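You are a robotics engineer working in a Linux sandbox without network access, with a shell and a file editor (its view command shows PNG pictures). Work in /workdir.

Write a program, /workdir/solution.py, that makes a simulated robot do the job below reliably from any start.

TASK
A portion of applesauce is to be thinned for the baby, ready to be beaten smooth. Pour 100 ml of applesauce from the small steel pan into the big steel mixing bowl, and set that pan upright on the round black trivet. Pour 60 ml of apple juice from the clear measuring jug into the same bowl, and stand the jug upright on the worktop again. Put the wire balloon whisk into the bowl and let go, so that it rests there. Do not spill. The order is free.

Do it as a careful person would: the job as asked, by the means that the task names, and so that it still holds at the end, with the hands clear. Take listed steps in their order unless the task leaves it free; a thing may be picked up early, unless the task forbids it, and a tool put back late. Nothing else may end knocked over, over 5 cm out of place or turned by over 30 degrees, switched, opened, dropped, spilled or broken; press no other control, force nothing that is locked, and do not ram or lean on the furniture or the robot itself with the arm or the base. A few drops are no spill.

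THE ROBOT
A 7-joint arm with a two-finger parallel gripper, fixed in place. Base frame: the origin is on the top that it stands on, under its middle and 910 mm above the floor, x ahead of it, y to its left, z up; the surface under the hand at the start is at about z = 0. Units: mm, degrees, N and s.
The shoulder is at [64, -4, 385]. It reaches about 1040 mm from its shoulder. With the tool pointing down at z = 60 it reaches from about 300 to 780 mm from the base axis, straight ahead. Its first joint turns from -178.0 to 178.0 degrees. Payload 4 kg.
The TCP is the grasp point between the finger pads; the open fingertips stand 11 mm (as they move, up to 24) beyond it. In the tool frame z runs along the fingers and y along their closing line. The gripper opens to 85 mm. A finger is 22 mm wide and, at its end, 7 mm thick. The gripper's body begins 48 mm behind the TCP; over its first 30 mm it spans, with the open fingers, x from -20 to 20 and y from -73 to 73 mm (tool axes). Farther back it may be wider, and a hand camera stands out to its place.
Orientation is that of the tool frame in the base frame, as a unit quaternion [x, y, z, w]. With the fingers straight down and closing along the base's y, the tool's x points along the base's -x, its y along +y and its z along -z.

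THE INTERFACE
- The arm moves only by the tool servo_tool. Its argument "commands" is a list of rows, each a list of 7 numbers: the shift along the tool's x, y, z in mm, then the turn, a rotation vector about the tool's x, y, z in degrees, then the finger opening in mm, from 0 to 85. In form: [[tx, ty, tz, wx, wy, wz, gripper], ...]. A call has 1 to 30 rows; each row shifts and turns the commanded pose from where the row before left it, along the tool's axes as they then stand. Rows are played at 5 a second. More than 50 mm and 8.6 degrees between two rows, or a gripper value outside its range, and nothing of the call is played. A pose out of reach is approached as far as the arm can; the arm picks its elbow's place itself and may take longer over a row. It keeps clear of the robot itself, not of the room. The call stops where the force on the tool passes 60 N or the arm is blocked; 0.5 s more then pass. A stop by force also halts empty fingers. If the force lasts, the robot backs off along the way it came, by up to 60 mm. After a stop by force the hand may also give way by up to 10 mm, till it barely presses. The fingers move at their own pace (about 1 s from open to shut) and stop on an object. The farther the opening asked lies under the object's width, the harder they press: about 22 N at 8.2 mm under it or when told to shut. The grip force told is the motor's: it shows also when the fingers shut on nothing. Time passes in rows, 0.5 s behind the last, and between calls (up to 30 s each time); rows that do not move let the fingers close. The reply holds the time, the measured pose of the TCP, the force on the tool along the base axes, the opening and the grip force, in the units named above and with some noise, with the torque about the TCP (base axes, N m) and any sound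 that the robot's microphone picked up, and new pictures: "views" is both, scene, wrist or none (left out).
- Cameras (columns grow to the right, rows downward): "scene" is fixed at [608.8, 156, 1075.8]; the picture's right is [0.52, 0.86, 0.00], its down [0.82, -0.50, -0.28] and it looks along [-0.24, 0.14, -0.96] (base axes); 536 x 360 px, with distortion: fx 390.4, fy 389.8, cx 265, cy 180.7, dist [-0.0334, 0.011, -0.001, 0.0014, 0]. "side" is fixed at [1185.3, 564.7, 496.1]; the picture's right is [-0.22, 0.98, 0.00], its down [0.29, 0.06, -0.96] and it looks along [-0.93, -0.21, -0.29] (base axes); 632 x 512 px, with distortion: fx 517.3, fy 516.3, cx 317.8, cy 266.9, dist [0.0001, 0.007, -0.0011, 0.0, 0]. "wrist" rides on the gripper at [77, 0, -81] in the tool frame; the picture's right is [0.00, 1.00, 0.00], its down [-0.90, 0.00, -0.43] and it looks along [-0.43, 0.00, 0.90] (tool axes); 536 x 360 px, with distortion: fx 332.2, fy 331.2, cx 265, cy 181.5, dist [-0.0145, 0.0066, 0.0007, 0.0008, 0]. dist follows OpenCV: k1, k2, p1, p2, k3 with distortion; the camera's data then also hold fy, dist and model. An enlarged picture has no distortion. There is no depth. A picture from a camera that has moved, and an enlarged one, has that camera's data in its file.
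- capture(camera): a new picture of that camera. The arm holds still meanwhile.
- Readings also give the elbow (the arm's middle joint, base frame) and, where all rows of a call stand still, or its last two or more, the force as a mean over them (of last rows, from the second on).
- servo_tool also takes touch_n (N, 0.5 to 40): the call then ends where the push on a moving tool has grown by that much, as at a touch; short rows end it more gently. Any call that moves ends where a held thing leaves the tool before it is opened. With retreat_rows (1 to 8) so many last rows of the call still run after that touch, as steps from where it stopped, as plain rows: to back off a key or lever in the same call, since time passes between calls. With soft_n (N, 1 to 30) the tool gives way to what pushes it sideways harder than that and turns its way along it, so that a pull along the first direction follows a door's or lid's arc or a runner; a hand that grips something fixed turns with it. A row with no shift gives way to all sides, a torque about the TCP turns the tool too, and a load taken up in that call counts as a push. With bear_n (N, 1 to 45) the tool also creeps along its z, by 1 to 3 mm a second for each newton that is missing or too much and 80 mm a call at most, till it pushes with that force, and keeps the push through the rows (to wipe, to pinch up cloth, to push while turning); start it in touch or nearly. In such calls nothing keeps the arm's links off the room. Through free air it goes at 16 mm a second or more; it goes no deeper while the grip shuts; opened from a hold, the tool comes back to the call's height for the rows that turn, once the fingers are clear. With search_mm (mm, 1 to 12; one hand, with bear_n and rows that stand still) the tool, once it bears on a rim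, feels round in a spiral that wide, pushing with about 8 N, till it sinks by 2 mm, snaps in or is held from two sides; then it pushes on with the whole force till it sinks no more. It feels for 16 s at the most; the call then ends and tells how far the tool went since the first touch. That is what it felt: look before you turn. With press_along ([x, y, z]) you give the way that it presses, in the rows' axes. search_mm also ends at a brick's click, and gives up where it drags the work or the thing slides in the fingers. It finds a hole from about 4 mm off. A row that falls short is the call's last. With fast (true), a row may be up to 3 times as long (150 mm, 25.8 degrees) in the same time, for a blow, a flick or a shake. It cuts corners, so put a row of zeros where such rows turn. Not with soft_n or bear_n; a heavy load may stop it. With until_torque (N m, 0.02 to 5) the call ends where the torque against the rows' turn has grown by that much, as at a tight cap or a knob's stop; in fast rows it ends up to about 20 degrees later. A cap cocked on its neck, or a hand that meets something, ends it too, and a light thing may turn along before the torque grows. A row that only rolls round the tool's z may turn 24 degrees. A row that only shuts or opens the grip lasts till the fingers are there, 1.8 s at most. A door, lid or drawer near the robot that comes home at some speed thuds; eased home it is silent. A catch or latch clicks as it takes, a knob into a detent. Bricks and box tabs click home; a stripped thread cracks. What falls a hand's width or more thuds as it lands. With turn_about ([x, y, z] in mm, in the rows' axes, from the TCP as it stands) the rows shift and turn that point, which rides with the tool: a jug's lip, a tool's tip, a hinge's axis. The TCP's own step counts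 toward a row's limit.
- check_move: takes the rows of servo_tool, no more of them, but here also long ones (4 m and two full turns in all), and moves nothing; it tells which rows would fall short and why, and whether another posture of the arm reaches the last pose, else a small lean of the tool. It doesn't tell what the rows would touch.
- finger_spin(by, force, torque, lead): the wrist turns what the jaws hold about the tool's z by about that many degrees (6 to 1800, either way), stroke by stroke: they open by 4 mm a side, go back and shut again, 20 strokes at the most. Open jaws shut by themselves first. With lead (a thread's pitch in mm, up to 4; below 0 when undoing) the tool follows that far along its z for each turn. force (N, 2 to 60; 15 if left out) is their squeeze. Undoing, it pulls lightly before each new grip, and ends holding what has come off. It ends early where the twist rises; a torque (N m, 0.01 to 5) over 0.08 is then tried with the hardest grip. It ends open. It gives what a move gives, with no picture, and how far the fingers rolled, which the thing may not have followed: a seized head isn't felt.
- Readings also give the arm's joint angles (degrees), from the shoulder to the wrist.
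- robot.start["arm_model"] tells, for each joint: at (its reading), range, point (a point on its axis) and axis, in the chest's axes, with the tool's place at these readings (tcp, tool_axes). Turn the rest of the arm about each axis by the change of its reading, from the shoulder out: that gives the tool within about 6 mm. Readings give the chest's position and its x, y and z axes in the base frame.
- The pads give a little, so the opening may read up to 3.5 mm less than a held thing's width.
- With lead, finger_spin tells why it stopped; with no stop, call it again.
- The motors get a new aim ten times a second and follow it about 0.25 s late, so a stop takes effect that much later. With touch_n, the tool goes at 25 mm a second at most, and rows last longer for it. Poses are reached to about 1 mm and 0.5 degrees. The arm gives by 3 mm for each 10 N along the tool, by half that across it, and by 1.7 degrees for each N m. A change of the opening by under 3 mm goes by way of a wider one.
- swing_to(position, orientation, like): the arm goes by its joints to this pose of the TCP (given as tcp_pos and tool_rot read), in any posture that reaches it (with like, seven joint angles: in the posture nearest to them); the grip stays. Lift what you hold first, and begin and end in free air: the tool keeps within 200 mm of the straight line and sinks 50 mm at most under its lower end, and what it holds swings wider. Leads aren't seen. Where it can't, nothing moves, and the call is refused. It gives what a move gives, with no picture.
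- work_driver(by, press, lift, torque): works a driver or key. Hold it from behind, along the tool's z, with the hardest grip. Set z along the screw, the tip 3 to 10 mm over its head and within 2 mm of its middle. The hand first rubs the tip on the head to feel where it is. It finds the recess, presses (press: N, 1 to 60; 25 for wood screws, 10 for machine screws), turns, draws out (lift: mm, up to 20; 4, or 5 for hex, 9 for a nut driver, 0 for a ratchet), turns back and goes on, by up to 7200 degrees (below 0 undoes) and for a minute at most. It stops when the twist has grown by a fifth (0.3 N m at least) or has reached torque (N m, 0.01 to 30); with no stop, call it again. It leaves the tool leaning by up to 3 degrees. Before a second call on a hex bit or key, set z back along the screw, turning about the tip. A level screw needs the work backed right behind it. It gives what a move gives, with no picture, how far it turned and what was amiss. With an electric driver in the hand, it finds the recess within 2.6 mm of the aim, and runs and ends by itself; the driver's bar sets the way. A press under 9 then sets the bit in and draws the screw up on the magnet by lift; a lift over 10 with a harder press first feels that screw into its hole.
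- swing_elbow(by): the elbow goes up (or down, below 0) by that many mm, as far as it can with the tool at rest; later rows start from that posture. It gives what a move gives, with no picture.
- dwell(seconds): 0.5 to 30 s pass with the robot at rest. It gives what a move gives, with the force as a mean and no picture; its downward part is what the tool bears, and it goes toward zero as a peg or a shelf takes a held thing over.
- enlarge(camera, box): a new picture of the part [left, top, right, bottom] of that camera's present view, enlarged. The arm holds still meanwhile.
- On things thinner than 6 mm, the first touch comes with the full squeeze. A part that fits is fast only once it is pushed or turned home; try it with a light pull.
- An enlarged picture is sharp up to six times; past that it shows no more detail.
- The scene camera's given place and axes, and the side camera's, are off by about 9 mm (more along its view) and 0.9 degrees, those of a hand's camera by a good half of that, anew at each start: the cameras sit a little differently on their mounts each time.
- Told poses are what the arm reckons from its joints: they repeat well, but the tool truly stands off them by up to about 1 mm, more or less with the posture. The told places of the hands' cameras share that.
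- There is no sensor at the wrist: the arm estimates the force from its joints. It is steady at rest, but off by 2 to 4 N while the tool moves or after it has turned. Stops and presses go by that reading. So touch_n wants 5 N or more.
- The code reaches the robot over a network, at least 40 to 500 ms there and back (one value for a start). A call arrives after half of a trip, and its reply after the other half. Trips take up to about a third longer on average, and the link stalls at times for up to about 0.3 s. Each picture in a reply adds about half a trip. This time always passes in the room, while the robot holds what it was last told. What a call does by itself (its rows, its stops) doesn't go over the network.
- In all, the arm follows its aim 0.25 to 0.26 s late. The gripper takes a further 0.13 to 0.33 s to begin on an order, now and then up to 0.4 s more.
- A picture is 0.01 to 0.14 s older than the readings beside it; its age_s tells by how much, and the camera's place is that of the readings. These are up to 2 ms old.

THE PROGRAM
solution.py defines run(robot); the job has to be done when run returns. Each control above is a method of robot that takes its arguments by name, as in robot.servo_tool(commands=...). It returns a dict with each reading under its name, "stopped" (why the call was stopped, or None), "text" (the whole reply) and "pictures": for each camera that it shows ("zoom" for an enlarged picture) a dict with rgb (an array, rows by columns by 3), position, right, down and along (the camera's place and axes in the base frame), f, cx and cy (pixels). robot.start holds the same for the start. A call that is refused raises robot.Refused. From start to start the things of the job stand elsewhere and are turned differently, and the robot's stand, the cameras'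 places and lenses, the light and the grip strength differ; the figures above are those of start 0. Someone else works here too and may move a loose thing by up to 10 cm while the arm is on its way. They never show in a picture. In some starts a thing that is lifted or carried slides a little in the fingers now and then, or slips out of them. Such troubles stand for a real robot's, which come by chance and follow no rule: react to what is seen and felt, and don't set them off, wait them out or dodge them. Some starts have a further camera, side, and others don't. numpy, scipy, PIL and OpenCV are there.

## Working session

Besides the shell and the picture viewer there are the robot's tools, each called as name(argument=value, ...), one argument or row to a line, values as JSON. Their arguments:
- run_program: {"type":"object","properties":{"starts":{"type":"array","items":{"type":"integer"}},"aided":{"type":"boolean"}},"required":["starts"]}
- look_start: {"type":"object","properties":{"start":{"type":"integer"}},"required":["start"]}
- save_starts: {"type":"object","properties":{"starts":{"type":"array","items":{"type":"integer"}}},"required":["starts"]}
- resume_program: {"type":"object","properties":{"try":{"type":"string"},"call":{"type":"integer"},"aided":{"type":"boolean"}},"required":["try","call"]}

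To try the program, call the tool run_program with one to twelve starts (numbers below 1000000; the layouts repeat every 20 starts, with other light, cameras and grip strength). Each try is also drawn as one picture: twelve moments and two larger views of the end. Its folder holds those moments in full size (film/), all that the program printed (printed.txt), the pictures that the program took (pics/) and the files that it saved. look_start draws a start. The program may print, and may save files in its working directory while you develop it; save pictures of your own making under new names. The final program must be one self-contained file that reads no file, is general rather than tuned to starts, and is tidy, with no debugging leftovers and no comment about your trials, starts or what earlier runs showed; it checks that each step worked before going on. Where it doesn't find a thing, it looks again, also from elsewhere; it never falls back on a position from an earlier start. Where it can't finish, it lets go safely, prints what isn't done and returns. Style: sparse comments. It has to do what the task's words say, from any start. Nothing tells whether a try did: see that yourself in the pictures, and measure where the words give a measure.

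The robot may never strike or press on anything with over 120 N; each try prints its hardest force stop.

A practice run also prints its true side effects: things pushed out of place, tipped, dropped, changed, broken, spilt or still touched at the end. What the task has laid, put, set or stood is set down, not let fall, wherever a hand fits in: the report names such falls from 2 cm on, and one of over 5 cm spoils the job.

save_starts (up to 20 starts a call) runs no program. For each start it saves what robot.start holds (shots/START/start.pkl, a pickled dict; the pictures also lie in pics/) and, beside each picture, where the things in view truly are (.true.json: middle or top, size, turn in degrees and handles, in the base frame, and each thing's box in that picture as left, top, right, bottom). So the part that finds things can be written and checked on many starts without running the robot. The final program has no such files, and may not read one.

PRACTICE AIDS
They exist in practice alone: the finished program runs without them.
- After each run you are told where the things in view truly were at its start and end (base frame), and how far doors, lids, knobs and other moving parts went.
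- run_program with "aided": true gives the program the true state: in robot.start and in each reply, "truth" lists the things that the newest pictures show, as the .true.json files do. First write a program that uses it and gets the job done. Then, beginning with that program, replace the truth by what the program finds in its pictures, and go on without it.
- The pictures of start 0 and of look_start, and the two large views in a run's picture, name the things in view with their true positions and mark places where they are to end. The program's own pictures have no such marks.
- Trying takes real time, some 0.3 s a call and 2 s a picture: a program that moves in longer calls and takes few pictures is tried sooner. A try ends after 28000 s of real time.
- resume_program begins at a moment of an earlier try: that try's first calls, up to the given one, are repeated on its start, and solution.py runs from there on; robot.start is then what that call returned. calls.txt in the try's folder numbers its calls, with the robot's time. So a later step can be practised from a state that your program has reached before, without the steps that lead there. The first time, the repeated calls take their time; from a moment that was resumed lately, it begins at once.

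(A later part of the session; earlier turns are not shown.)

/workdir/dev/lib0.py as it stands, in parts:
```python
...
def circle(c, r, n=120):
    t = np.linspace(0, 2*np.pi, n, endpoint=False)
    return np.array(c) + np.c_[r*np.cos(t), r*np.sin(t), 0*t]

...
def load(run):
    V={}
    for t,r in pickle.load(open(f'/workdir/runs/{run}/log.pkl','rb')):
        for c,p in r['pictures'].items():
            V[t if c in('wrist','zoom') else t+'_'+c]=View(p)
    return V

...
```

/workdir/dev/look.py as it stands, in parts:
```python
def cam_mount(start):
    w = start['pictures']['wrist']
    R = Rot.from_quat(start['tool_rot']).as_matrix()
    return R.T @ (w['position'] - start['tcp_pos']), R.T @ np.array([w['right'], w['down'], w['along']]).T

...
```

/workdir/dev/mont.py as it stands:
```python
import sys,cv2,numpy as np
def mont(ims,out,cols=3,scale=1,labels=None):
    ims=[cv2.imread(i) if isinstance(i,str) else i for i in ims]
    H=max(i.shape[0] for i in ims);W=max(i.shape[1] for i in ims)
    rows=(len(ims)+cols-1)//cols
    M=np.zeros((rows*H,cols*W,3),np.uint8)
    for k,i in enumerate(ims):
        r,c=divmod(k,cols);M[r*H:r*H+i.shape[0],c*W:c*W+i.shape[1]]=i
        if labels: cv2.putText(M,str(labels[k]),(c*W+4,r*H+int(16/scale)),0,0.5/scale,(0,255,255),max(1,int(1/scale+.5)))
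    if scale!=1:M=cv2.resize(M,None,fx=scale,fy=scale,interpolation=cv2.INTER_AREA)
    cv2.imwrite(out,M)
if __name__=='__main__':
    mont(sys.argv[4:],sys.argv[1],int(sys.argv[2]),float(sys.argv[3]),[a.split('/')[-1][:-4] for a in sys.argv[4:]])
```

View /workdir/tmp/b.png

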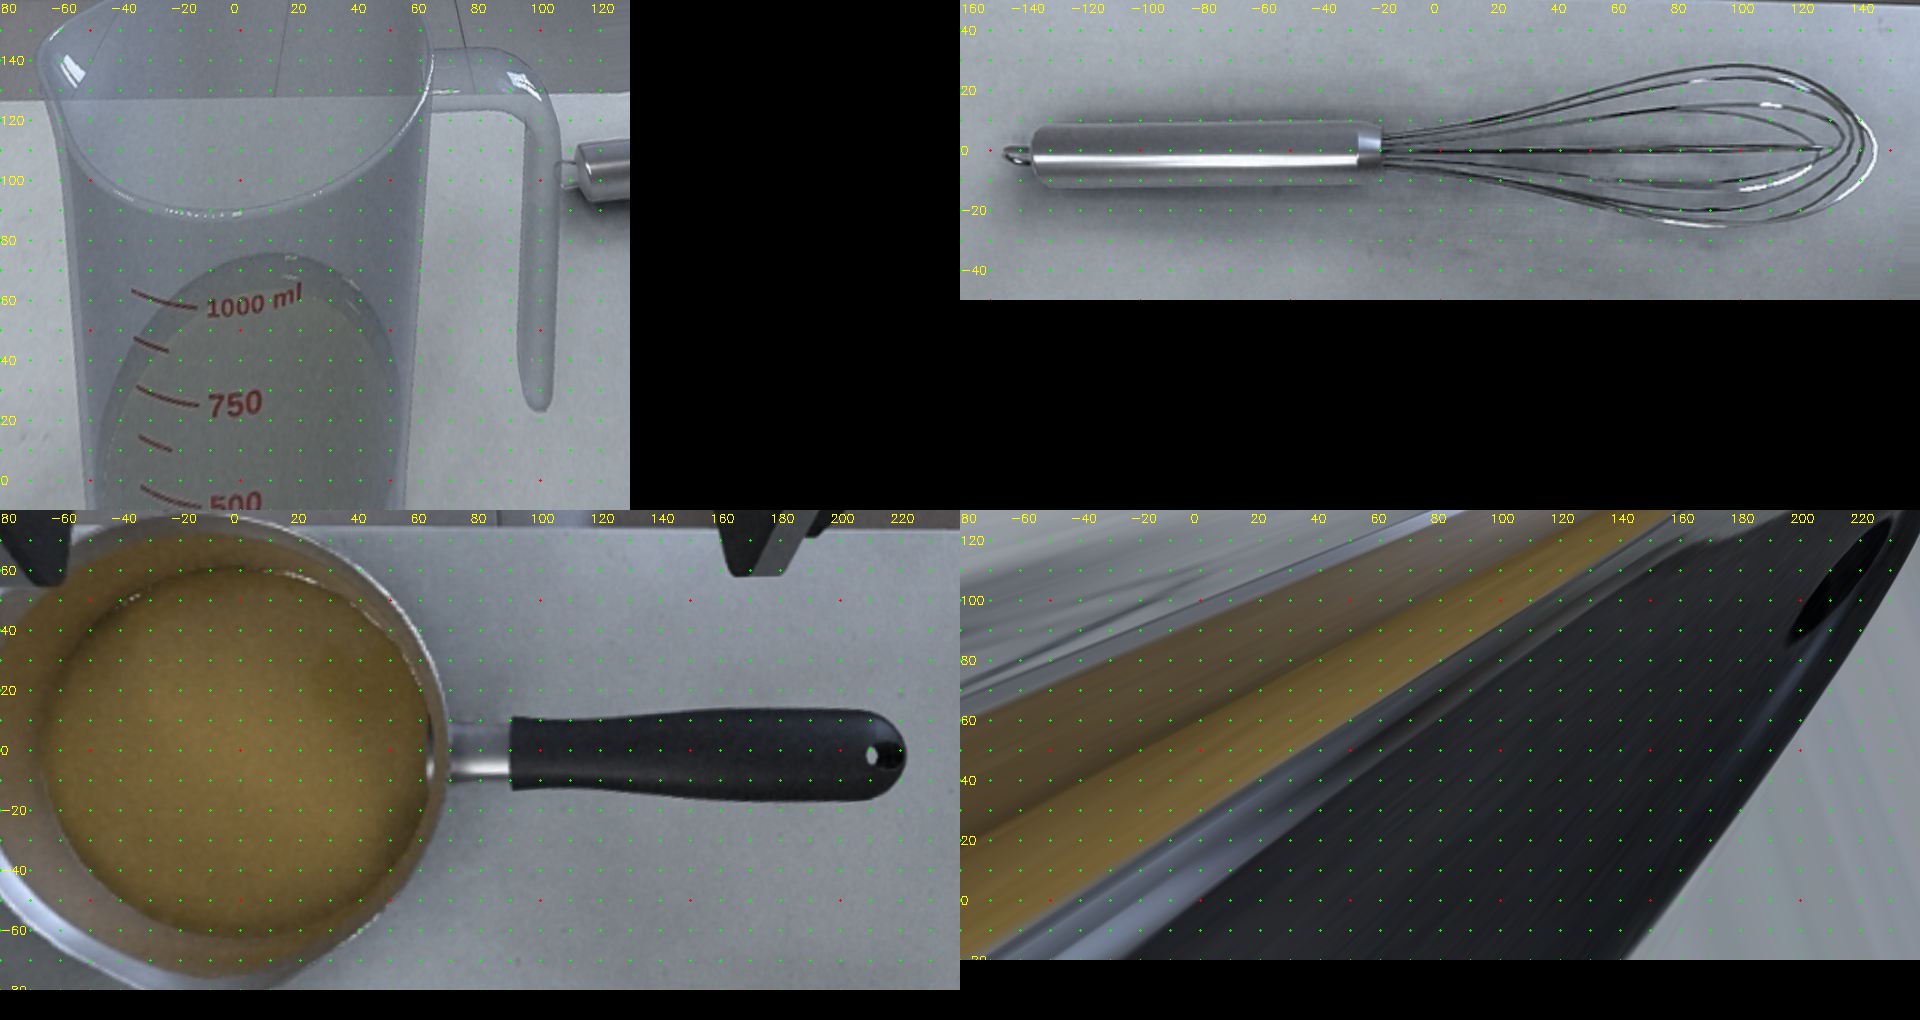

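```bash
mkdir -p /workdir/src; cd /workdir/src; cat > a_head.py <<'E'
"""Pour applesauce and apple juice into the mixing bowl and rest the whisk in it (mm, degrees, ml)."""
from collections import namedtuple

import cv2
import numpy as np
from scipy import ndimage
from scipy.optimize import brentq, least_squares
from scipy.spatial.transform import Rotation as Rot

SAUCE_ML = 100
JUICE_ML = 60

X, Y, Z = np.eye(3)


class Trouble(Exception):
    """A step did not work."""


# ---------------------------------------------------------------- geometry

def unit(v):
    v = np.asarray(v, float)
    return v / (np.linalg.norm(v, axis=-1, keepdims=True) + 1e-12)


def shift(x=0.0, y=0.0, z=0.0):
    T = np.eye(4)
    T[:3, 3] = x, y, z
    return T


def turn(axis, degrees=1.0, about=(0, 0, 0)):
    T = np.eye(4)
    T[:3, :3] = cv2.Rodrigues(np.radians(np.asarray(axis, float) * degrees))[0]
    T[:3, 3] = about - T[:3, :3] @ about
    return T


def nudge(x):
    return shift(*x[:3]) @ turn(x[3:6])


def inv(T):
    return np.linalg.inv(T)


def apply(T, points):
    return np.asarray(points, float) @ np.swapaxes(T[..., :3, :3], -1, -2) + (T[:3, 3] if T.ndim == 2 else T[:, None, :3, 3])


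def standing(x, y, yaw=0.0, z=0.0):
    return shift(x, y, z) @ turn(Z, yaw)


def heading(v):
    return np.degrees(np.arctan2(v[1], v[0]))


def toward(degrees):
    t = np.radians(degrees)
    return np.stack([np.cos(t), np.sin(t), 0 * t], -1)


def wrap(degrees):
    return (degrees + 180) % 360 - 180


def tilt_of(T):
    return np.degrees(np.arccos(np.clip(T[2, 2], -1, 1)))


def apart(A, B):
    """Distance and angle between two poses."""
    return np.linalg.norm(A[:3, 3] - B[:3, 3]), np.degrees(Rot.from_matrix(A[:3, :3].T @ B[:3, :3]).magnitude())


def resample(rows, spacing):
    rows = np.asarray(rows, float)
    s = np.r_[0, np.cumsum(np.linalg.norm(np.diff(rows, axis=0), axis=1))]
    at = np.linspace(0, s[-1], int(s[-1] / spacing) + 2)
    return np.stack([np.interp(at, s, column) for column in rows.T], 1)


E
cat > b_shapes.py <<'E'
# ---------------------------------------------------------------- shapes
# Each thing's frame lies under its axis, with x along the handle (for the whisk: toward the balloon).

def ring(radius, z, spout=None, count=96):
    t = np.linspace(-180, 180, count, endpoint=False)
    if spout:
        at, out, width = spout
        radius = radius + out * np.exp(-(wrap(t - at) / width) ** 2)[:, None]
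    return radius * toward(t) + z * Z


def bar_sides(eye, spine):
    """Silhouettes of a bar given by rows of x, z, corner radius and flat half widths across and through."""
    middle = np.c_[spine[:, 0], np.zeros(len(spine)), spine[:, 1]]
    along = unit(np.gradient(middle, axis=0))
    out, through = unit(np.cross(along, middle - eye)), np.cross(along, Y)
    half = (spine[:, 2:3] * out + spine[:, 3:4] * np.tanh(20 * out[:, 1:2]) * Y
            + spine[:, 4:5] * np.tanh(20 * (out * through).sum(1, keepdims=True)) * through)
    return [middle + half, middle - half]


def cone_sides(eye, foot, slope, low, high):
    cosine = (foot + slope * eye[2]) / (np.hypot(*eye[:2]) + 1e-9)
    if cosine > 0.8:
        return []
    z = np.linspace(low, high, 24)[:, None]
    return [(foot + slope * z) * toward(heading(eye) + s * np.degrees(np.arccos(cosine))) + z * Z for s in (1, -1)]


class Bowl:
    name, radius, height, middle, round = "mixing bowl", 129.6, 124.7, (0, 0, 110), True
    levels = (125,)

    @staticmethod
    def outline(eye):
        return [ring(Bowl.radius, Bowl.height, count=150)]

    @staticmethod
    def looks_right(view, T):
        return True


class Trivet:
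    name, radius, height, middle, round = "trivet", 90.5, 18, (0, 0, 15), True
    levels = (15,)

    @staticmethod
    def outline(eye):
        return [ring(Trivet.radius, 14.5)]

    @staticmethod
    def looks_right(view, T):
        inside, outside = (view.colour(apply(T, ring(r, 15))).sum() for r in (84, 115))
        return inside < 0.65 * outside


class Pan:
    name, radius, height, middle, round = "pan", 68.25, 71.9, (60, 0, 70), False
    levels = (73,)
    lip = np.array([0, -75.6, 71.9])
    handle = resample([(92, 58, 7, 5, 0), (110, 63, 7, 4.3, 0), (130, 68, 7, 6, 0), (160, 76, 7, 8, 0),
                       (190, 84, 7, 8.3, 0), (208, 89, 7, 7.5, 0)], 4)

    @staticmethod
    def outline(eye):
        return [ring(Pan.radius, Pan.height, (-90, 7.4, 15.8))] + bar_sides(eye, Pan.handle)

    @staticmethod
    def looks_right(view, T):
        red, _, blue = view.colour(apply(T, ring(25, 50)))
        return red > 1.35 * blue and view.colour(apply(T, np.linspace((110, 0, 68), (190, 0, 88), 9)))[0] < 0.8 * red


class Jug:
    name, radius, height, middle, round = "jug", 59.9, 145.3, (10, 0, 85), False
    levels = (8, 142)
    lip = np.array([-70.5, 0, 145.3])
    foot, slope = 50.4, 0.0654
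    handle = resample([(64, 133, 4, 6.5, 1.5), (82, 133, 4, 6.5, 1.5), (91, 130, 4, 6.5, 1.5), (96, 122, 4, 6.5, 1.5),
                       (97, 110, 4, 6.5, 1.5), (95, 34, 4, 6.5, 1.5)], 4)

    @staticmethod
    def outline(eye):
        return ([ring(Jug.radius, Jug.height, (180, 11, 17.6)), ring(Jug.foot, 3, count=48)]
                + bar_sides(eye, Jug.handle) + cone_sides(eye, Jug.foot, Jug.slope, 10, 125))

    @staticmethod
    def looks_right(view, T):
        return True


class Whisk:
    name, radius, height, middle, round = "whisk", 27, 53, (0, 0, 20), False
    levels = (19,)
    rise = 0.066
    handle = resample([(-131, 11, 10.7, 0, 0), (-28, 18, 10.7, 0, 0)], 3)
    balloon = resample([(x, 20 + 0.066 * x, r, 0, 0) for x, r in
                        [(-14, 5.5), (0, 7), (20, 11), (40, 16), (60, 21.5), (80, 25.5), (97, 27), (108, 26),
                         (118, 23.7), (130, 17.5), (138, 11), (143, 3)]], 5)

    @staticmethod
    def outline(eye):
        ends = [np.linspace((x, -6, z), (x, 6, z), 5) for x, z in ((-136, 12), (-20, 19))]
        return bar_sides(eye, Whisk.handle) + bar_sides(eye, Whisk.balloon) + ends

    @staticmethod
    def looks_right(view, T):
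        return True


E
cat > c_view.py <<'E'
# ---------------------------------------------------------------- pictures

class View:
    """A picture with its camera; mount corrects the camera's told pose, in the camera's own axes."""

    def __init__(self, pic, mount=np.eye(4)):
        self.rgb = np.asarray(pic["rgb"], np.float32)
        self.smooth = cv2.GaussianBlur(self.rgb, (0, 0), 0.7)
        self.told = shift(*pic["position"])
        self.told[:3, :3] = Rot.from_matrix(np.array([pic["right"], pic["down"], pic["along"]]).T).as_matrix()
        self.f = np.array([pic["f"], pic.get("fy", pic["f"])])
        self.c = np.array([pic["cx"], pic["cy"]])
        self.dist = np.array(pic.get("dist", np.zeros(5)), float)
        self.size = np.array(self.rgb.shape[1::-1])
        self.correct(mount)

    def correct(self, mount):
        T = self.told @ mount
        self.eye, self.axes = T[:3, 3], T[:3, :3]

    def project(self, points):
        c = (np.asarray(points, float) - self.eye) @ self.axes
        depth = np.maximum(c[..., 2], 1.0)
        x, y = np.clip(c[..., 0] / depth, -2, 2), np.clip(c[..., 1] / depth, -2, 2)
        k1, k2, p1, p2, k3 = self.dist
        r2 = x * x + y * y
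        k = 1 + r2 * (k1 + r2 * (k2 + r2 * k3))
        return np.stack([x * k + 2 * p1 * x * y + p2 * (r2 + 2 * x * x),
                         y * k + 2 * p2 * x * y + p1 * (r2 + 2 * y * y)], -1) * self.f + self.c

    def inside(self, uv, margin=3):
        return np.all((uv > margin) & (uv < self.size - 1 - margin), -1)

    def pixels_per_mm(self, point):
        return self.f[0] / max((point - self.eye) @ self.axes[:, 2], 50)

    def colour(self, points):
        return np.median(sample(self.smooth, self.project(points)), axis=0)


def sample(image, uv):
    flat = np.asarray(uv, np.float32).reshape(len(uv), -1, 2)
    out = cv2.remap(image, flat[..., 0], flat[..., 1], cv2.INTER_LINEAR, borderMode=cv2.BORDER_REPLICATE)
    return out.reshape(uv.shape[:-1] + image.shape[2:])


def edge_field(image):
    """Edge directions as doubled-angle vectors whose length is near 1 for any clear edge, however faint."""
    gy, gx = np.gradient(cv2.GaussianBlur(image, (0, 0), 0.7))
    xx, yy, xy = (cv2.GaussianBlur(g, (0, 0), 0.8) for g in (gx * gx, gy * gy, gx * gy))
    power = xx + yy
    return np.dstack([xx - yy, 2 * xy]) / (power + 0.5 * cv2.GaussianBlur(power, (0, 0), 3) + 2)[..., None]


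def search(thing, view, centre, span, count=4):
    """The likeliest poses of a thing standing within span of centre, by matching its outline on level planes."""
    step = np.clip(1 / view.pixels_per_mm(np.r_[centre[:2], 0]), 2.0, 3.0)
    curves = thing.outline(1e5 * Z)
    points = np.concatenate(curves)
    tangents = np.concatenate([np.gradient(c, axis=0) for c in curves])
    off_level = np.abs(points[:, 2:] - thing.levels)
    half = int(np.hypot(*points[:, :2].T).max() / step) + 2
    axis = np.arange(-int(span / step) - half, int(span / step) + half + 1) * step
    grid = np.stack([*np.meshgrid(axis + centre[0], axis + centre[1]), np.zeros((len(axis),) * 2)], -1)
    fields = []
    for z in thing.levels:
        uv = view.project(grid + z * Z)
        fields.append(edge_field(sample(view.smooth.mean(2), uv)) * view.inside(uv)[..., None])
    yaws = np.zeros(1) if thing.round else np.arange(0, 360, np.degrees(2.5 / half))
    best, best_yaw = np.full((len(axis) - 2 * half,) * 2, -np.inf), 0
    for yaw in yaws:
        cells = np.rint(apply(turn(Z, yaw), points)[:, :2] / step).astype(int) + half
        doubled = -toward(2 * (heading(tangents.T) + yaw))[:, :2]
        score = 0
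        for field, on in zip(fields, (off_level < 20).T):
            template = np.zeros((2 * half + 1, 2 * half + 1, 2), np.float32)
            template[cells[on, 1], cells[on, 0]] = doubled[on]
            score = score + cv2.matchTemplate(field, template, cv2.TM_CCORR)
        best, best_yaw = np.maximum(best, score), np.where(score > best, yaw, best_yaw)
    rows, columns = np.nonzero((best == ndimage.maximum_filter(best, 15)) & (best > 1))
    order = np.argsort(-best[rows, columns])[:4 * count]
    poses = [standing(*grid[r + half, c + half, :2], best_yaw[r, c]) for r, c in zip(rows[order], columns[order])]
    return [T for T in poses if thing.looks_right(view, T)][:count]


Edges = namedtuple("Edges", "at normal weight seen")


def find_edges(view, curves, reach):
    """For each point of the curves, the picture's edge within reach pixels across it."""
    lines = [view.project(c) for c in curves]
    uv = np.concatenate(lines)
    along = unit(np.concatenate([np.gradient(line, axis=0) for line in lines]))
    normal = along[:, ::-1] * (1, -1)
    s = np.arange(-reach - 1, reach + 1.01, 0.5)
    patch = sample(view.smooth, uv[:, None, None] + s[:, None, None] * normal[:, None, None]
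                   + np.arange(-3, 4)[:, None] * along[:, None, None])
    across = np.linalg.norm((patch[:, 2:] - patch[:, :-2]).mean(2), axis=-1) / 3 ** 0.5
    lengthwise = np.linalg.norm(patch[:, 1:-1, 4:].mean(2) - patch[:, 1:-1, :3].mean(2), axis=-1) / 4 / 3 ** 0.5
    g, s = across[:, 1:-1], s[2:-2]
    peak = (g >= across[:, 2:]) & (g >= across[:, :-2]) & (g > 2.5 * lengthwise[:, 1:-1])
    merit = np.minimum(g, 8 + 0.1 * g) * peak * np.exp(-0.85 * (s / reach) ** 2)
    i, k = np.arange(len(uv)), merit.argmax(1)
    a, b, c = across[i, k], across[i, k + 1], across[i, k + 2]
    offset = s[k] + 0.25 * np.clip((a - c) / (a - 2 * b + c - 1e-9), -1, 1)
    seen = view.inside(uv, 5)
    return Edges(uv + offset[:, None] * normal, normal, np.clip((b - 0.8) / 2, 0, 1) * seen * peak[i, k], seen)


def misfit(view, curves, edges):
    return ((view.project(np.concatenate(curves)) - edges.at) * edges.normal).sum(1)


def align(model, spread, reaches=(8, 5, 3, 2, 2), start=None):
    """Fit the parameters of model(x) -> [(view, curves)] to the edges; also gives the share of outline found."""
    spread = np.asarray(spread, float)
    x = np.zeros(len(spread)) if start is None else start
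    for reach in reaches:
        edges = [find_edges(view, curves, reach) for view, curves in model(x)]

        def residuals(x):
            return np.concatenate([misfit(*part, e) * e.weight for part, e in zip(model(x), edges)] + [x / spread])

        x = least_squares(residuals, x, loss="cauchy", f_scale=max(0.5, reach / 4), x_scale=spread, max_nfev=12).x
    edges = [find_edges(view, curves, 2) for view, curves in model(x)]
    found = sum((e.weight * (np.abs(misfit(*part, e)) < 1.5)).sum() for part, e in zip(model(x), edges))
    return x, found / sum(max(e.seen.sum(), 0.7 * len(e.seen)) for e in edges)


def refine(thing, views, T, reaches=(8, 5, 3, 2, 2)):
    """Fit a standing thing's place and yaw."""
    outlines = [thing.outline(apply(inv(T), view.eye)) for view in views]

    def model(x):
        return [(view, [apply(T @ standing(*x), c) for c in curves]) for view, curves in zip(views, outlines)]

    x, support = align(model, [10, 10] if thing.round else [10, 10, 10], reaches)
    return T @ standing(*x), support


def locate(thing, view, centre, span, count=4):
    """Poses of a thing in one picture with their support, best first."""
    return sorted((refine(thing, [view], T, (4, 3, 2)) for T in search(thing, view, centre, span, count)),
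                  key=lambda found: -found[1])


E
cat > /workdir/dev/lib.py <<'E'
import glob,pickle,time,sys,json
sys.path.insert(0,'/workdir/dev')
for _f in sorted(glob.glob('/workdir/src/[a-y]_*.py')): exec(compile(open(_f).read(),_f,'exec'))
from mont import mont
np.set_printoptions(precision=2, suppress=True, linewidth=200)
NAMES={Bowl:'steel mixing bowl',Pan:'milk pan',Jug:'measuring jug',Whisk:'whisk',Trivet:'trivet'}
def true_pose(things, th):
    t=[t for t in things if t['name']==NAMES[th]]
    if not t: return None
    t=t[0]; c=t.get('centre',t.get('top'))
    return standing(c[0],c[1],t['yaw'])@shift(*-np.array({Pan:[75.5,-4,0],Jug:[15,0,0]}.get(th,[0,0,0])))
def log(run): return pickle.load(open(f'/workdir/runs/{run}/log.pkl','rb'))
def err(T,G,th):
    return np.r_[T[:2,3]-G[:2,3], 0 if th.round else wrap(heading(T[:,0])-heading(G[:,0]))]
def overlay(v,curves,up=1,col=(0,255,0),im=None):
    if im is None: im=cv2.resize(np.ascontiguousarray(v.rgb[...,::-1]).astype(np.uint8),None,fx=up,fy=up,interpolation=cv2.INTER_CUBIC)
    for c in curves:
        for u in ((v.project(c)+.5)*up-.5):
            if 0<=u[0]<im.shape[1]-1 and 0<=u[1]<im.shape[0]-1: cv2.circle(im,(int(round(u[0])),int(round(u[1]))),1,col,-1)
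    return im
def ov(v,th,T,**k): return overlay(v,[apply(T,c) for c in th.outline(apply(inv(T),v.eye))],**k)
E
cd ../dev; cat > t1.py <<'E'
from lib import *
for s in range(20):
    st=pickle.load(open(f'../shots/{s}/start.pkl','rb')); tr=json.load(open(f'../shots/{s}/pics/000_scene.true.json'))['things']
    v=View(st['pictures']['scene']); t=time.time(); out=[]
    for th in NAMES:
        G=true_pose(tr,th); f=locate(th,v,np.array([350,350]),600)
        if G is None: out.append(th.name[:3]+' hidden'); continue
        ok=[i for i,(T,s_) in enumerate(f) if np.hypot(*err(T,G,th)[:2])<60]
        out.append(f"{th.name[:3]} "+(f"#{ok[0]} {f[ok[0]][1]:.2f} y{err(f[ok[0]][0],G,th)[2]:.0f}" if ok else 'MISS')+f" /{max([s_ for i,(T,s_) in enumerate(f) if i not in ok]+[0]):.2f}")
    print(s,' | '.join(out),f'{time.time()-t:.1f}s')
E
python3 t1.py
```

```text
0 mix #0 0.72 y0 /0.36 | pan #0 0.96 y0 /0.00 | jug #0 0.88 y-0 /0.73 | whi #1 0.82 y3 /0.82 | tri #0 0.91 y0 /0.55 13.8s
1 mix #0 0.64 y0 /0.37 | pan #0 0.95 y-0 /0.00 | jug #0 0.87 y-0 /0.57 | whi #1 0.79 y-3 /0.82 | tri #0 0.63 y0 /0.48 12.6s
2 mix #0 0.72 y0 /0.35 | pan #0 0.95 y0 /0.00 | jug #0 0.76 y-2 /0.70 | whi MISS /0.81 | tri #0 0.98 y0 /0.55 10.9s
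3 mix #0 0.69 y0 /0.49 | pan #0 0.93 y0 /0.00 | jug #0 0.86 y1 /0.56 | whi #1 0.72 y-2 /0.80 | tri #0 1.00 y0 /0.54 12.3s
4 mix #0 0.60 y0 /0.33 | pan #0 0.88 y1 /0.00 | jug #0 0.77 y-1 /0.48 | whi #2 0.69 y2 /0.74 | tri #0 0.80 y0 /0.00 14.3s
5 mix #0 0.74 y0 /0.37 | pan #0 0.95 y-0 /0.00 | jug #0 0.76 y0 /0.48 | whi #1 0.73 y-3 /0.74 | tri #0 1.00 y0 /0.59 11.4s
6 mix #0 0.94 y0 /0.45 | pan #0 0.99 y1 /0.00 | jug #0 0.80 y-1 /0.67 | whi #2 0.68 y-2 /0.78 | tri #0 1.00 y0 /0.51 14.4s
7 mix #0 0.61 y0 /0.41 | pan MISS /0.00 | jug #0 0.75 y0 /0.47 | whi #0 0.88 y1 /0.81 | tri #0 1.00 y0 /0.00 11.0s
8 mix #1 0.57 y0 /0.62 | pan #0 0.92 y1 /0.00 | jug #0 0.75 y-2 /0.51 | whi #1 0.70 y-3 /0.79 | tri #0 1.00 y0 /0.40 11.9s
9 mix #0 0.49 y0 /0.41 | pan #0 0.82 y-2 /0.00 | jug #0 0.84 y0 /0.64 | whi #0 0.84 y-3 /0.80 | tri #0 1.00 y0 /0.54 9.8s
10 mix #0 0.82 y0 /0.36 | pan #0 0.91 y-0 /0.00 | jug #0 0.83 y0 /0.57 | whi #0 0.77 y-2 /0.72 | tri #0 1.00 y0 /0.48 19.8s
11 mix #0 0.85 y0 /0.42 | pan #0 0.94 y0 /0.00 | jug #0 0.92 y0 /0.51 | whi #1 0.81 y4 /0.82 | tri #0 1.00 y0 /0.52 10.5s
12 mix #0 0.69 y0 /0.58 | pan #0 0.75 y0 /0.00 | jug #0 0.90 y0 /0.56 | whi MISS /0.88 | tri #0 1.00 y0 /0.37 10.7s
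13 mix #0 0.81 y0 /0.47 | pan #0 0.97 y1 /0.00 | jug #0 0.82 y0 /0.69 | whi MISS /0.77 | tri #0 0.93 y0 /0.69 11.0s
14 mix #0 0.77 y0 /0.45 | pan #0 0.99 y1 /0.00 | jug #0 0.87 y2 /0.53 | whi MISS /0.76 | tri #0 1.00 y0 /0.63 14.7s
15 mix #0 0.59 y0 /0.50 | pan #0 0.90 y0 /0.00 | jug #0 0.94 y0 /0.52 | whi #1 0.82 y-3 /0.83 | tri #0 0.96 y0 /0.59 12.6s
16 mix #0 0.78 y0 /0.39 | pan #0 0.96 y1 /0.00 | jug #0 0.93 y1 /0.47 | whi #1 0.77 y-2 /0.81 | tri #0 1.00 y0 /0.00 12.8s
17 mix #0 0.93 y0 /0.39 | pan #0 0.91 y1 /0.00 | jug #0 0.81 y1 /0.41 | whi #2 0.64 y2 /0.77 | tri #0 1.00 y0 /0.44 15.0s
18 mix #0 0.91 y0 /0.50 | pan #0 0.99 y-1 /0.00 | jug #0 0.90 y1 /0.55 | whi #0 0.75 y-4 /0.71 | tri #0 1.00 y0 /0.51 12.3s
19 mix #0 0.96 y0 /0.40 | pan #0 0.95 y-0 /0.00 | jug #0 0.90 y-0 /0.49 | whi #0 0.74 y1 /0.68 | tri #0 1.00 y0 /0.00 14.0s
```

```bash
cd /workdir/dev; cat > t2.py <<'E'
from lib import *
ims=[]
for s in [0,2,4,6,8,12,13,14,17]:
    st=pickle.load(open(f'../shots/{s}/start.pkl','rb'))
    v=View(st['pictures']['scene']); im=None
    for T,_ in locate(Whisk,v,np.array([350,350]),600): im=ov(v,Whisk,T,up=1.2,im=im)
    for T,_ in locate(Bowl,v,np.array([350,350]),600)[:2]: im=ov(v,Bowl,T,up=1.2,im=im,col=(0,0,255))
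    ims.append(im)
mont(ims,'../tmp/a.png',3)
E
python3 t2.py
```

```text
(no output)
```

View /workdir/tmp/a.png

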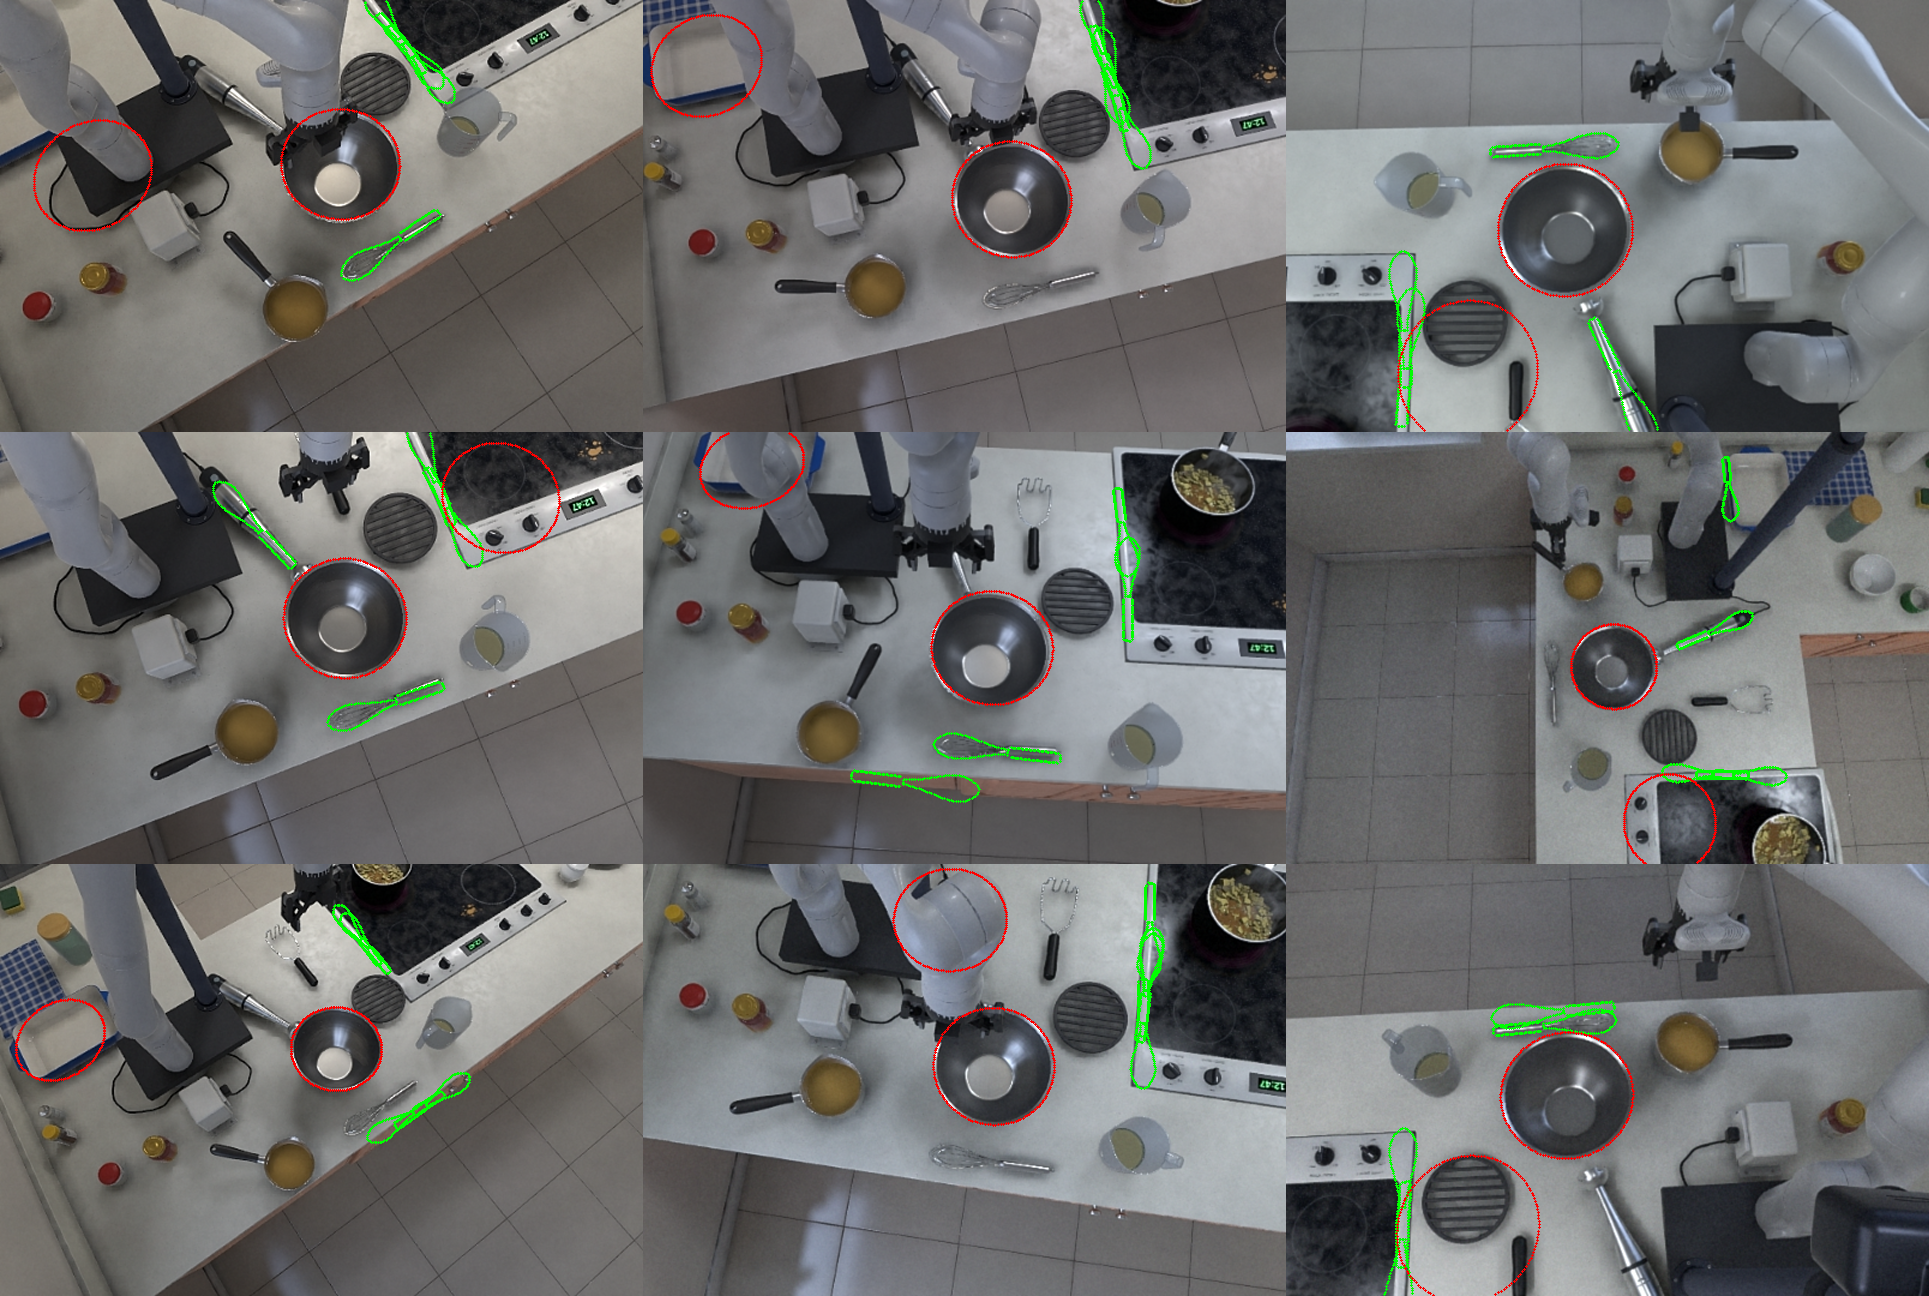

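```bash
cd /workdir/src; python3 - <<'E'
import re
s=open('b_shapes.py').read()
s=s[:s.index('class Bowl:')]+'''class Thing:
    """outline: the edges that a camera at eye sees; clear: where no edges should run; levels: heights to search at."""
    round, clear = False, []

    @staticmethod
    def looks_right(view, T):
        return True


class Bowl(Thing):
    name, radius, height, middle, size = "mixing bowl", 129.6, 124.7, (0, 0, 110), 150
    round, levels = True, (5, 125)

    @staticmethod
    def outline(eye):
        return [ring(Bowl.radius, Bowl.height, count=150), ring(121, Bowl.height, count=100), ring(50, 4, count=40)]


class Trivet(Thing):
    name, radius, height, middle, size = "trivet", 90.5, 18, (0, 0, 15), 110
    round, levels = True, (15,)

    @staticmethod
    def outline(eye):
        return [ring(Trivet.radius, 14.5)]

    @staticmethod
    def looks_right(view, T):
        inside, outside = (view.colour(apply(T, ring(r, 15))).sum() for r in (84, 115))
        return inside < 0.65 * outside


class Pan(Thing):
    name, radius, height, middle, size = "pan", 68.25, 71.9, (70, 0, 70), 165
    levels = (73,)
    lip = np.array([0, -75.6, 71.9])
    handle = resample([(92, 58, 7, 5, 0), (110, 63, 7, 4.3, 0), (130, 68, 7, 6, 0), (160, 76, 7, 8, 0),
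                       (190, 84, 7, 8.3, 0), (208, 89, 7, 7.5, 0)], 4)

    @staticmethod
    def outline(eye):
        return [ring(Pan.radius, Pan.height, (-90, 7.4, 15.8))] + bar_sides(eye, Pan.handle)

    @staticmethod
    def looks_right(view, T):
        red, _, blue = view.colour(apply(T, ring(25, 50)))
        return red > 1.35 * blue and view.colour(apply(T, np.linspace((110, 0, 68), (190, 0, 88), 9)))[0] < 0.8 * red


class Jug(Thing):
    name, radius, height, middle, size = "jug", 59.9, 145.3, (10, 0, 85), 125
    levels = (8, 142)
    lip = np.array([-70.5, 0, 145.3])
    foot, slope = 50.4, 0.0654
    handle = resample([(x, z, 4, 6.5, 1.5) for x, z in
                       [(64, 133), (82, 133), (91, 130), (96, 122), (97, 110), (95, 34)]], 4)

    @staticmethod
    def outline(eye):
        return ([ring(Jug.radius, Jug.height, (180, 11, 17.6)), ring(Jug.foot, 3, count=48)]
                + bar_sides(eye, Jug.handle) + cone_sides(eye, Jug.foot, Jug.slope, 10, 125))


class Whisk(Thing):
    name, radius, height, middle, size = "whisk", 27, 53, (0, 0, 20), 165
    levels = (19,)
    handle = resample([(-131, 11, 10.7, 0, 0), (-28, 18, 10.7, 0, 0)], 3)
    balloon = resample([(x, 20 + 0.066 * x, r, 0, 0) for x, r in
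                        [(-14, 5.5), (0, 7), (20, 11), (40, 16), (60, 21.5), (80, 25.5), (97, 27), (108, 26),
                         (118, 23.7), (130, 17.5), (138, 11), (143, 3)]], 5)
    clear = [np.linspace((160 * end, y, 15), (215 * end, y, 15), 14) for end in (-1, 1) for y in (-11, 11)]

    @staticmethod
    def outline(eye):
        ends = [np.linspace((x, -6, z), (x, 6, z), 5) for x, z in ((-136, 12), (-20, 19))]
        return bar_sides(eye, Whisk.handle) + bar_sides(eye, Whisk.balloon) + ends

    @staticmethod
    def looks_right(view, T):
        through, around = (view.colour(apply(T @ shift(97), ring(r, 25))).sum() for r in (17, 55))
        return 0.6 < through / around < 1.1


'''
open('b_shapes.py','w').write(s)
s=open('c_view.py').read()
s=s.replace('''    curves = thing.outline(1e5 * Z)
    points = np.concatenate(curves)
    tangents = np.concatenate([np.gradient(c, axis=0) for c in curves])
''','''    outline = thing.outline(1e5 * Z)
    points = np.concatenate(outline + thing.clear)
    tangents = np.concatenate([np.gradient(c, axis=0) for c in outline + thing.clear])
    wanted = np.where(np.arange(len(points)) < sum(map(len, outline)), 1, -1)[:, None]
''').replace("doubled = -toward(","doubled = -wanted * toward(")
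s=s.replace('''    edges = [find_edges(view, curves, 2) for view, curves in model(x)]
    found = sum((e.weight * (np.abs(misfit(*part, e)) < 1.5)).sum() for part, e in zip(model(x), edges))
    return x, found / sum(max(e.seen.sum(), 0.7 * len(e.seen)) for e in edges)
''','''    return x, support(model(x))
''').replace('''def align(''','''def support(parts):
    """The share of the curves' points that lie on an edge of their pictures."""
    edges = [find_edges(view, curves, 2) for view, curves in parts]
    found = sum((e.weight * (np.abs(misfit(*part, e)) < 1.5)).sum() for part, e in zip(parts, edges))
    return found / sum(max(e.seen.sum(), 0.7 * len(e.seen)) for e in edges)


def align(''').replace("to the edges; also gives the share of outline found.","to the edges; also gives the support.")
s=s.replace('''    x, support = align(model, [10, 10] if thing.round else [10, 10, 10], reaches)
    return T @ standing(*x), support
''','''    x, found = align(model, [10, 10] if thing.round else [10, 10, 10], reaches)
    fitted = T @ standing(*x)
    if thing.clear:
        found -= 0.6 * support([(view, [apply(fitted, c) for c in thing.clear]) for view in views])
    return fitted, found
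''')
open('c_view.py','w').write(s)
E
cd ../dev; python3 t1.py
cat > t3.py <<'E'
from lib import *
for s in [1,24,9,11,33,16,3,5,7,8,15,19]:
    L=dict(log(f'008_start{s}')); tr=L['start']['truth']; out=[]; t=time.time()
    for tag,th in [('bowl',Bowl),('pan',Pan),('whisk',Whisk),('triv',Trivet),('jug',Jug),('jugb',Jug)]:
        v=View(L[tag]['pictures']['wrist']); G=true_pose(L[tag]['truth'],th); f=locate(th,v,G[:2,3]+[40,30],170,3)
        ok=[i for i,(T,s_) in enumerate(f) if np.hypot(*err(T,G,th)[:2])<25]
        out.append(f"{tag} "+(f"#{ok[0]} {f[ok[0]][1]:.2f} y{err(f[ok[0]][0],G,th)[2]:.0f}" if ok else 'MISS')+f" /{max([s_ for i,(T,s_) in enumerate(f) if i not in ok]+[0]):.2f}")
    print(s,' | '.join(out),f'{time.time()-t:.1f}s')
E
python3 t3.py
```

```text
0 mix #0 0.69 y0 /0.35 | pan #0 0.96 y0 /0.00 | jug #0 0.88 y-0 /0.73 | whi #0 0.72 y-3 /0.70 | tri #0 0.91 y0 /0.55 13.6s
1 mix #0 0.74 y0 /0.33 | pan #0 0.95 y-0 /0.00 | jug #0 0.87 y-0 /0.57 | whi #0 0.79 y-3 /0.57 | tri #0 0.63 y0 /0.48 13.8s
2 mix #0 0.84 y0 /0.30 | pan #0 0.95 y0 /0.00 | jug #0 0.76 y-2 /0.70 | whi #1 0.64 y-1 /0.65 | tri #0 0.98 y0 /0.55 15.0s
3 mix #0 0.85 y0 /0.34 | pan #0 0.93 y0 /0.00 | jug #0 0.86 y1 /0.56 | whi #0 0.70 y-1 /0.62 | tri #0 1.00 y0 /0.54 14.7s
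4 mix #0 0.80 y0 /0.29 | pan #0 0.88 y1 /0.00 | jug #0 0.77 y-1 /0.48 | whi #0 0.67 y2 /0.53 | tri #0 0.80 y0 /0.00 16.8s
5 mix #0 0.78 y0 /0.29 | pan #0 0.95 y-0 /0.00 | jug #0 0.76 y0 /0.48 | whi #0 0.66 y-3 /0.57 | tri #0 1.00 y0 /0.59 12.1s
6 mix #0 0.95 y0 /0.31 | pan #0 0.99 y1 /0.00 | jug #0 0.80 y-1 /0.67 | whi #0 0.86 y5 /0.68 | tri #0 1.00 y0 /0.51 13.8s
7 mix #0 0.72 y0 /0.36 | pan MISS /0.00 | jug #0 0.75 y0 /0.47 | whi #0 0.78 y1 /0.64 | tri #0 1.00 y0 /0.00 11.1s
8 mix #0 0.88 y0 /0.27 | pan #0 0.92 y1 /0.00 | jug #0 0.75 y-2 /0.51 | whi #0 0.64 y-3 /0.55 | tri #0 1.00 y0 /0.40 13.1s
9 mix #0 0.74 y0 /0.31 | pan #0 0.82 y-2 /0.00 | jug #0 0.84 y0 /0.64 | whi #0 0.75 y-3 /0.42 | tri #0 1.00 y0 /0.54 11.4s
10 mix #0 0.84 y0 /0.34 | pan #0 0.91 y-0 /0.00 | jug #0 0.83 y0 /0.57 | whi #0 0.69 y-2 /0.58 | tri #0 1.00 y0 /0.48 18.0s
11 mix #0 0.84 y0 /0.35 | pan #0 0.94 y0 /0.00 | jug #0 0.92 y0 /0.51 | whi #0 0.82 y-4 /0.58 | tri #0 1.00 y0 /0.52 12.6s
12 mix #0 0.69 y0 /0.37 | pan #0 0.75 y0 /0.00 | jug #0 0.90 y0 /0.56 | whi MISS /0.65 | tri #0 1.00 y0 /0.37 12.8s
13 mix #0 0.82 y0 /0.36 | pan #0 0.97 y1 /0.00 | jug #0 0.82 y0 /0.69 | whi #0 0.74 y2 /0.71 | tri #0 0.93 y0 /0.69 12.1s
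14 mix #0 0.77 y0 /0.33 | pan #0 0.99 y1 /0.00 | jug #0 0.87 y2 /0.53 | whi #0 0.72 y5 /0.71 | tri #0 1.00 y0 /0.63 15.5s
15 mix #0 0.58 y0 /0.41 | pan #0 0.90 y0 /0.00 | jug #0 0.94 y0 /0.52 | whi #0 0.80 y-1 /0.64 | tri #0 0.96 y0 /0.59 11.8s
16 mix #0 0.90 y0 /0.31 | pan #0 0.96 y1 /0.00 | jug #0 0.93 y1 /0.47 | whi #0 0.68 y-2 /0.66 | tri #0 1.00 y0 /0.00 13.3s
17 mix #0 0.87 y0 /0.31 | pan #0 0.91 y1 /0.00 | jug #0 0.81 y1 /0.41 | whi #0 0.72 y6 /0.67 | tri #0 1.00 y0 /0.44 16.6s
18 mix #0 0.79 y0 /0.35 | pan #0 0.99 y-1 /0.00 | jug #0 0.90 y1 /0.55 | whi #0 0.75 y3 /0.66 | tri #0 1.00 y0 /0.51 21.8s
19 mix #0 0.91 y0 /0.31 | pan #0 0.95 y-0 /0.00 | jug #0 0.90 y-0 /0.49 | whi #0 0.71 y1 /0.66 | tri #0 1.00 y0 /0.00 16.0s
1 bowl #0 0.57 y0 /0.17 | pan #0 0.83 y-0 /0.00 | whisk #0 0.78 y-2 /0.60 | triv #0 0.61 y0 /0.00 | jug #0 0.78 y2 /0.18 | jugb #0 0.57 y-1 /0.20 7.9s
24 bowl #0 0.76 y0 /0.20 | pan #0 0.88 y-0 /0.00 | whisk #0 0.57 y4 /0.48 | triv #0 0.89 y0 /0.00 | jug #0 0.60 y-2 /0.22 | jugb #0 0.55 y-1 /0.26 7.7s
9 bowl #0 0.68 y0 /0.14 | pan #0 0.94 y-1 /0.25 | whisk #0 0.61 y4 /0.37 | triv #0 1.00 y0 /0.00 | jug #0 0.73 y3 /0.17 | jugb #0 0.73 y-2 /0.15 7.9s
11 bowl #0 0.73 y0 /0.20 | pan #0 0.97 y1 /0.00 | whisk #0 0.63 y-2 /0.45 | triv #0 1.00 y0 /0.00 | jug #0 0.76 y0 /0.21 | jugb #0 0.86 y0 /0.23 8.2s
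33 bowl #0 0.78 y0 /0.17 | pan #0 0.96 y-0 /0.00 | whisk #0 0.61 y4 /0.35 | triv #0 0.95 y0 /0.00 | jug #0 0.86 y0 /0.21 | jugb #0 0.69 y-0 /0.20 7.8s
16 bowl #0 0.58 y0 /0.16 | pan #0 0.81 y0 /0.00 | whisk #0 0.54 y4 /0.43 | triv #0 0.83 y0 /0.30 | jug #0 0.59 y-2 /0.21 | jugb #0 0.59 y0 /0.16 7.9s
3 bowl #0 0.80 y0 /0.15 | pan #0 0.97 y-0 /0.00 | whisk #0 0.67 y-2 /0.50 | triv #0 0.99 y0 /0.00 | jug #0 0.70 y0 /0.14 | jugb #0 0.76 y1 /0.14 8.6s
5 bowl #0 0.83 y0 /0.19 | pan #0 0.99 y-0 /0.00 | whisk #0 0.66 y4 /0.43 | triv #0 0.98 y0 /0.00 | jug #0 0.61 y-0 /0.18 | jugb #0 0.81 y0 /0.28 10.8s
7 bowl #0 0.54 y0 /0.16 | pan #0 0.87 y-1 /0.00 | whisk #0 0.74 y-3 /0.34 | triv #0 0.69 y0 /0.00 | jug #0 0.33 y80 /0.19 | jugb #0 0.27 y116 /0.20 7.4s
8 bowl #0 0.69 y0 /0.17 | pan #0 0.97 y-0 /0.00 | whisk #0 0.75 y-2 /0.34 | triv #0 1.00 y0 /0.00 | jug #0 0.70 y-1 /0.11 | jugb #0 0.66 y-2 /0.19 10.3s
15 bowl #0 0.67 y0 /0.18 | pan #0 0.93 y0 /0.00 | whisk #0 0.68 y-3 /0.30 | triv #0 0.70 y0 /0.00 | jug #0 0.72 y-1 /0.19 | jugb #0 0.47 y88 /0.16 9.7s
19 bowl #0 0.78 y0 /0.17 | pan #0 0.98 y0 /0.00 | whisk #0 0.61 y4 /0.49 | triv #0 1.00 y0 /0.00 | jug #0 0.75 y3 /0.22 | jugb #0 0.77 y-1 /0.15 7.6s
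```

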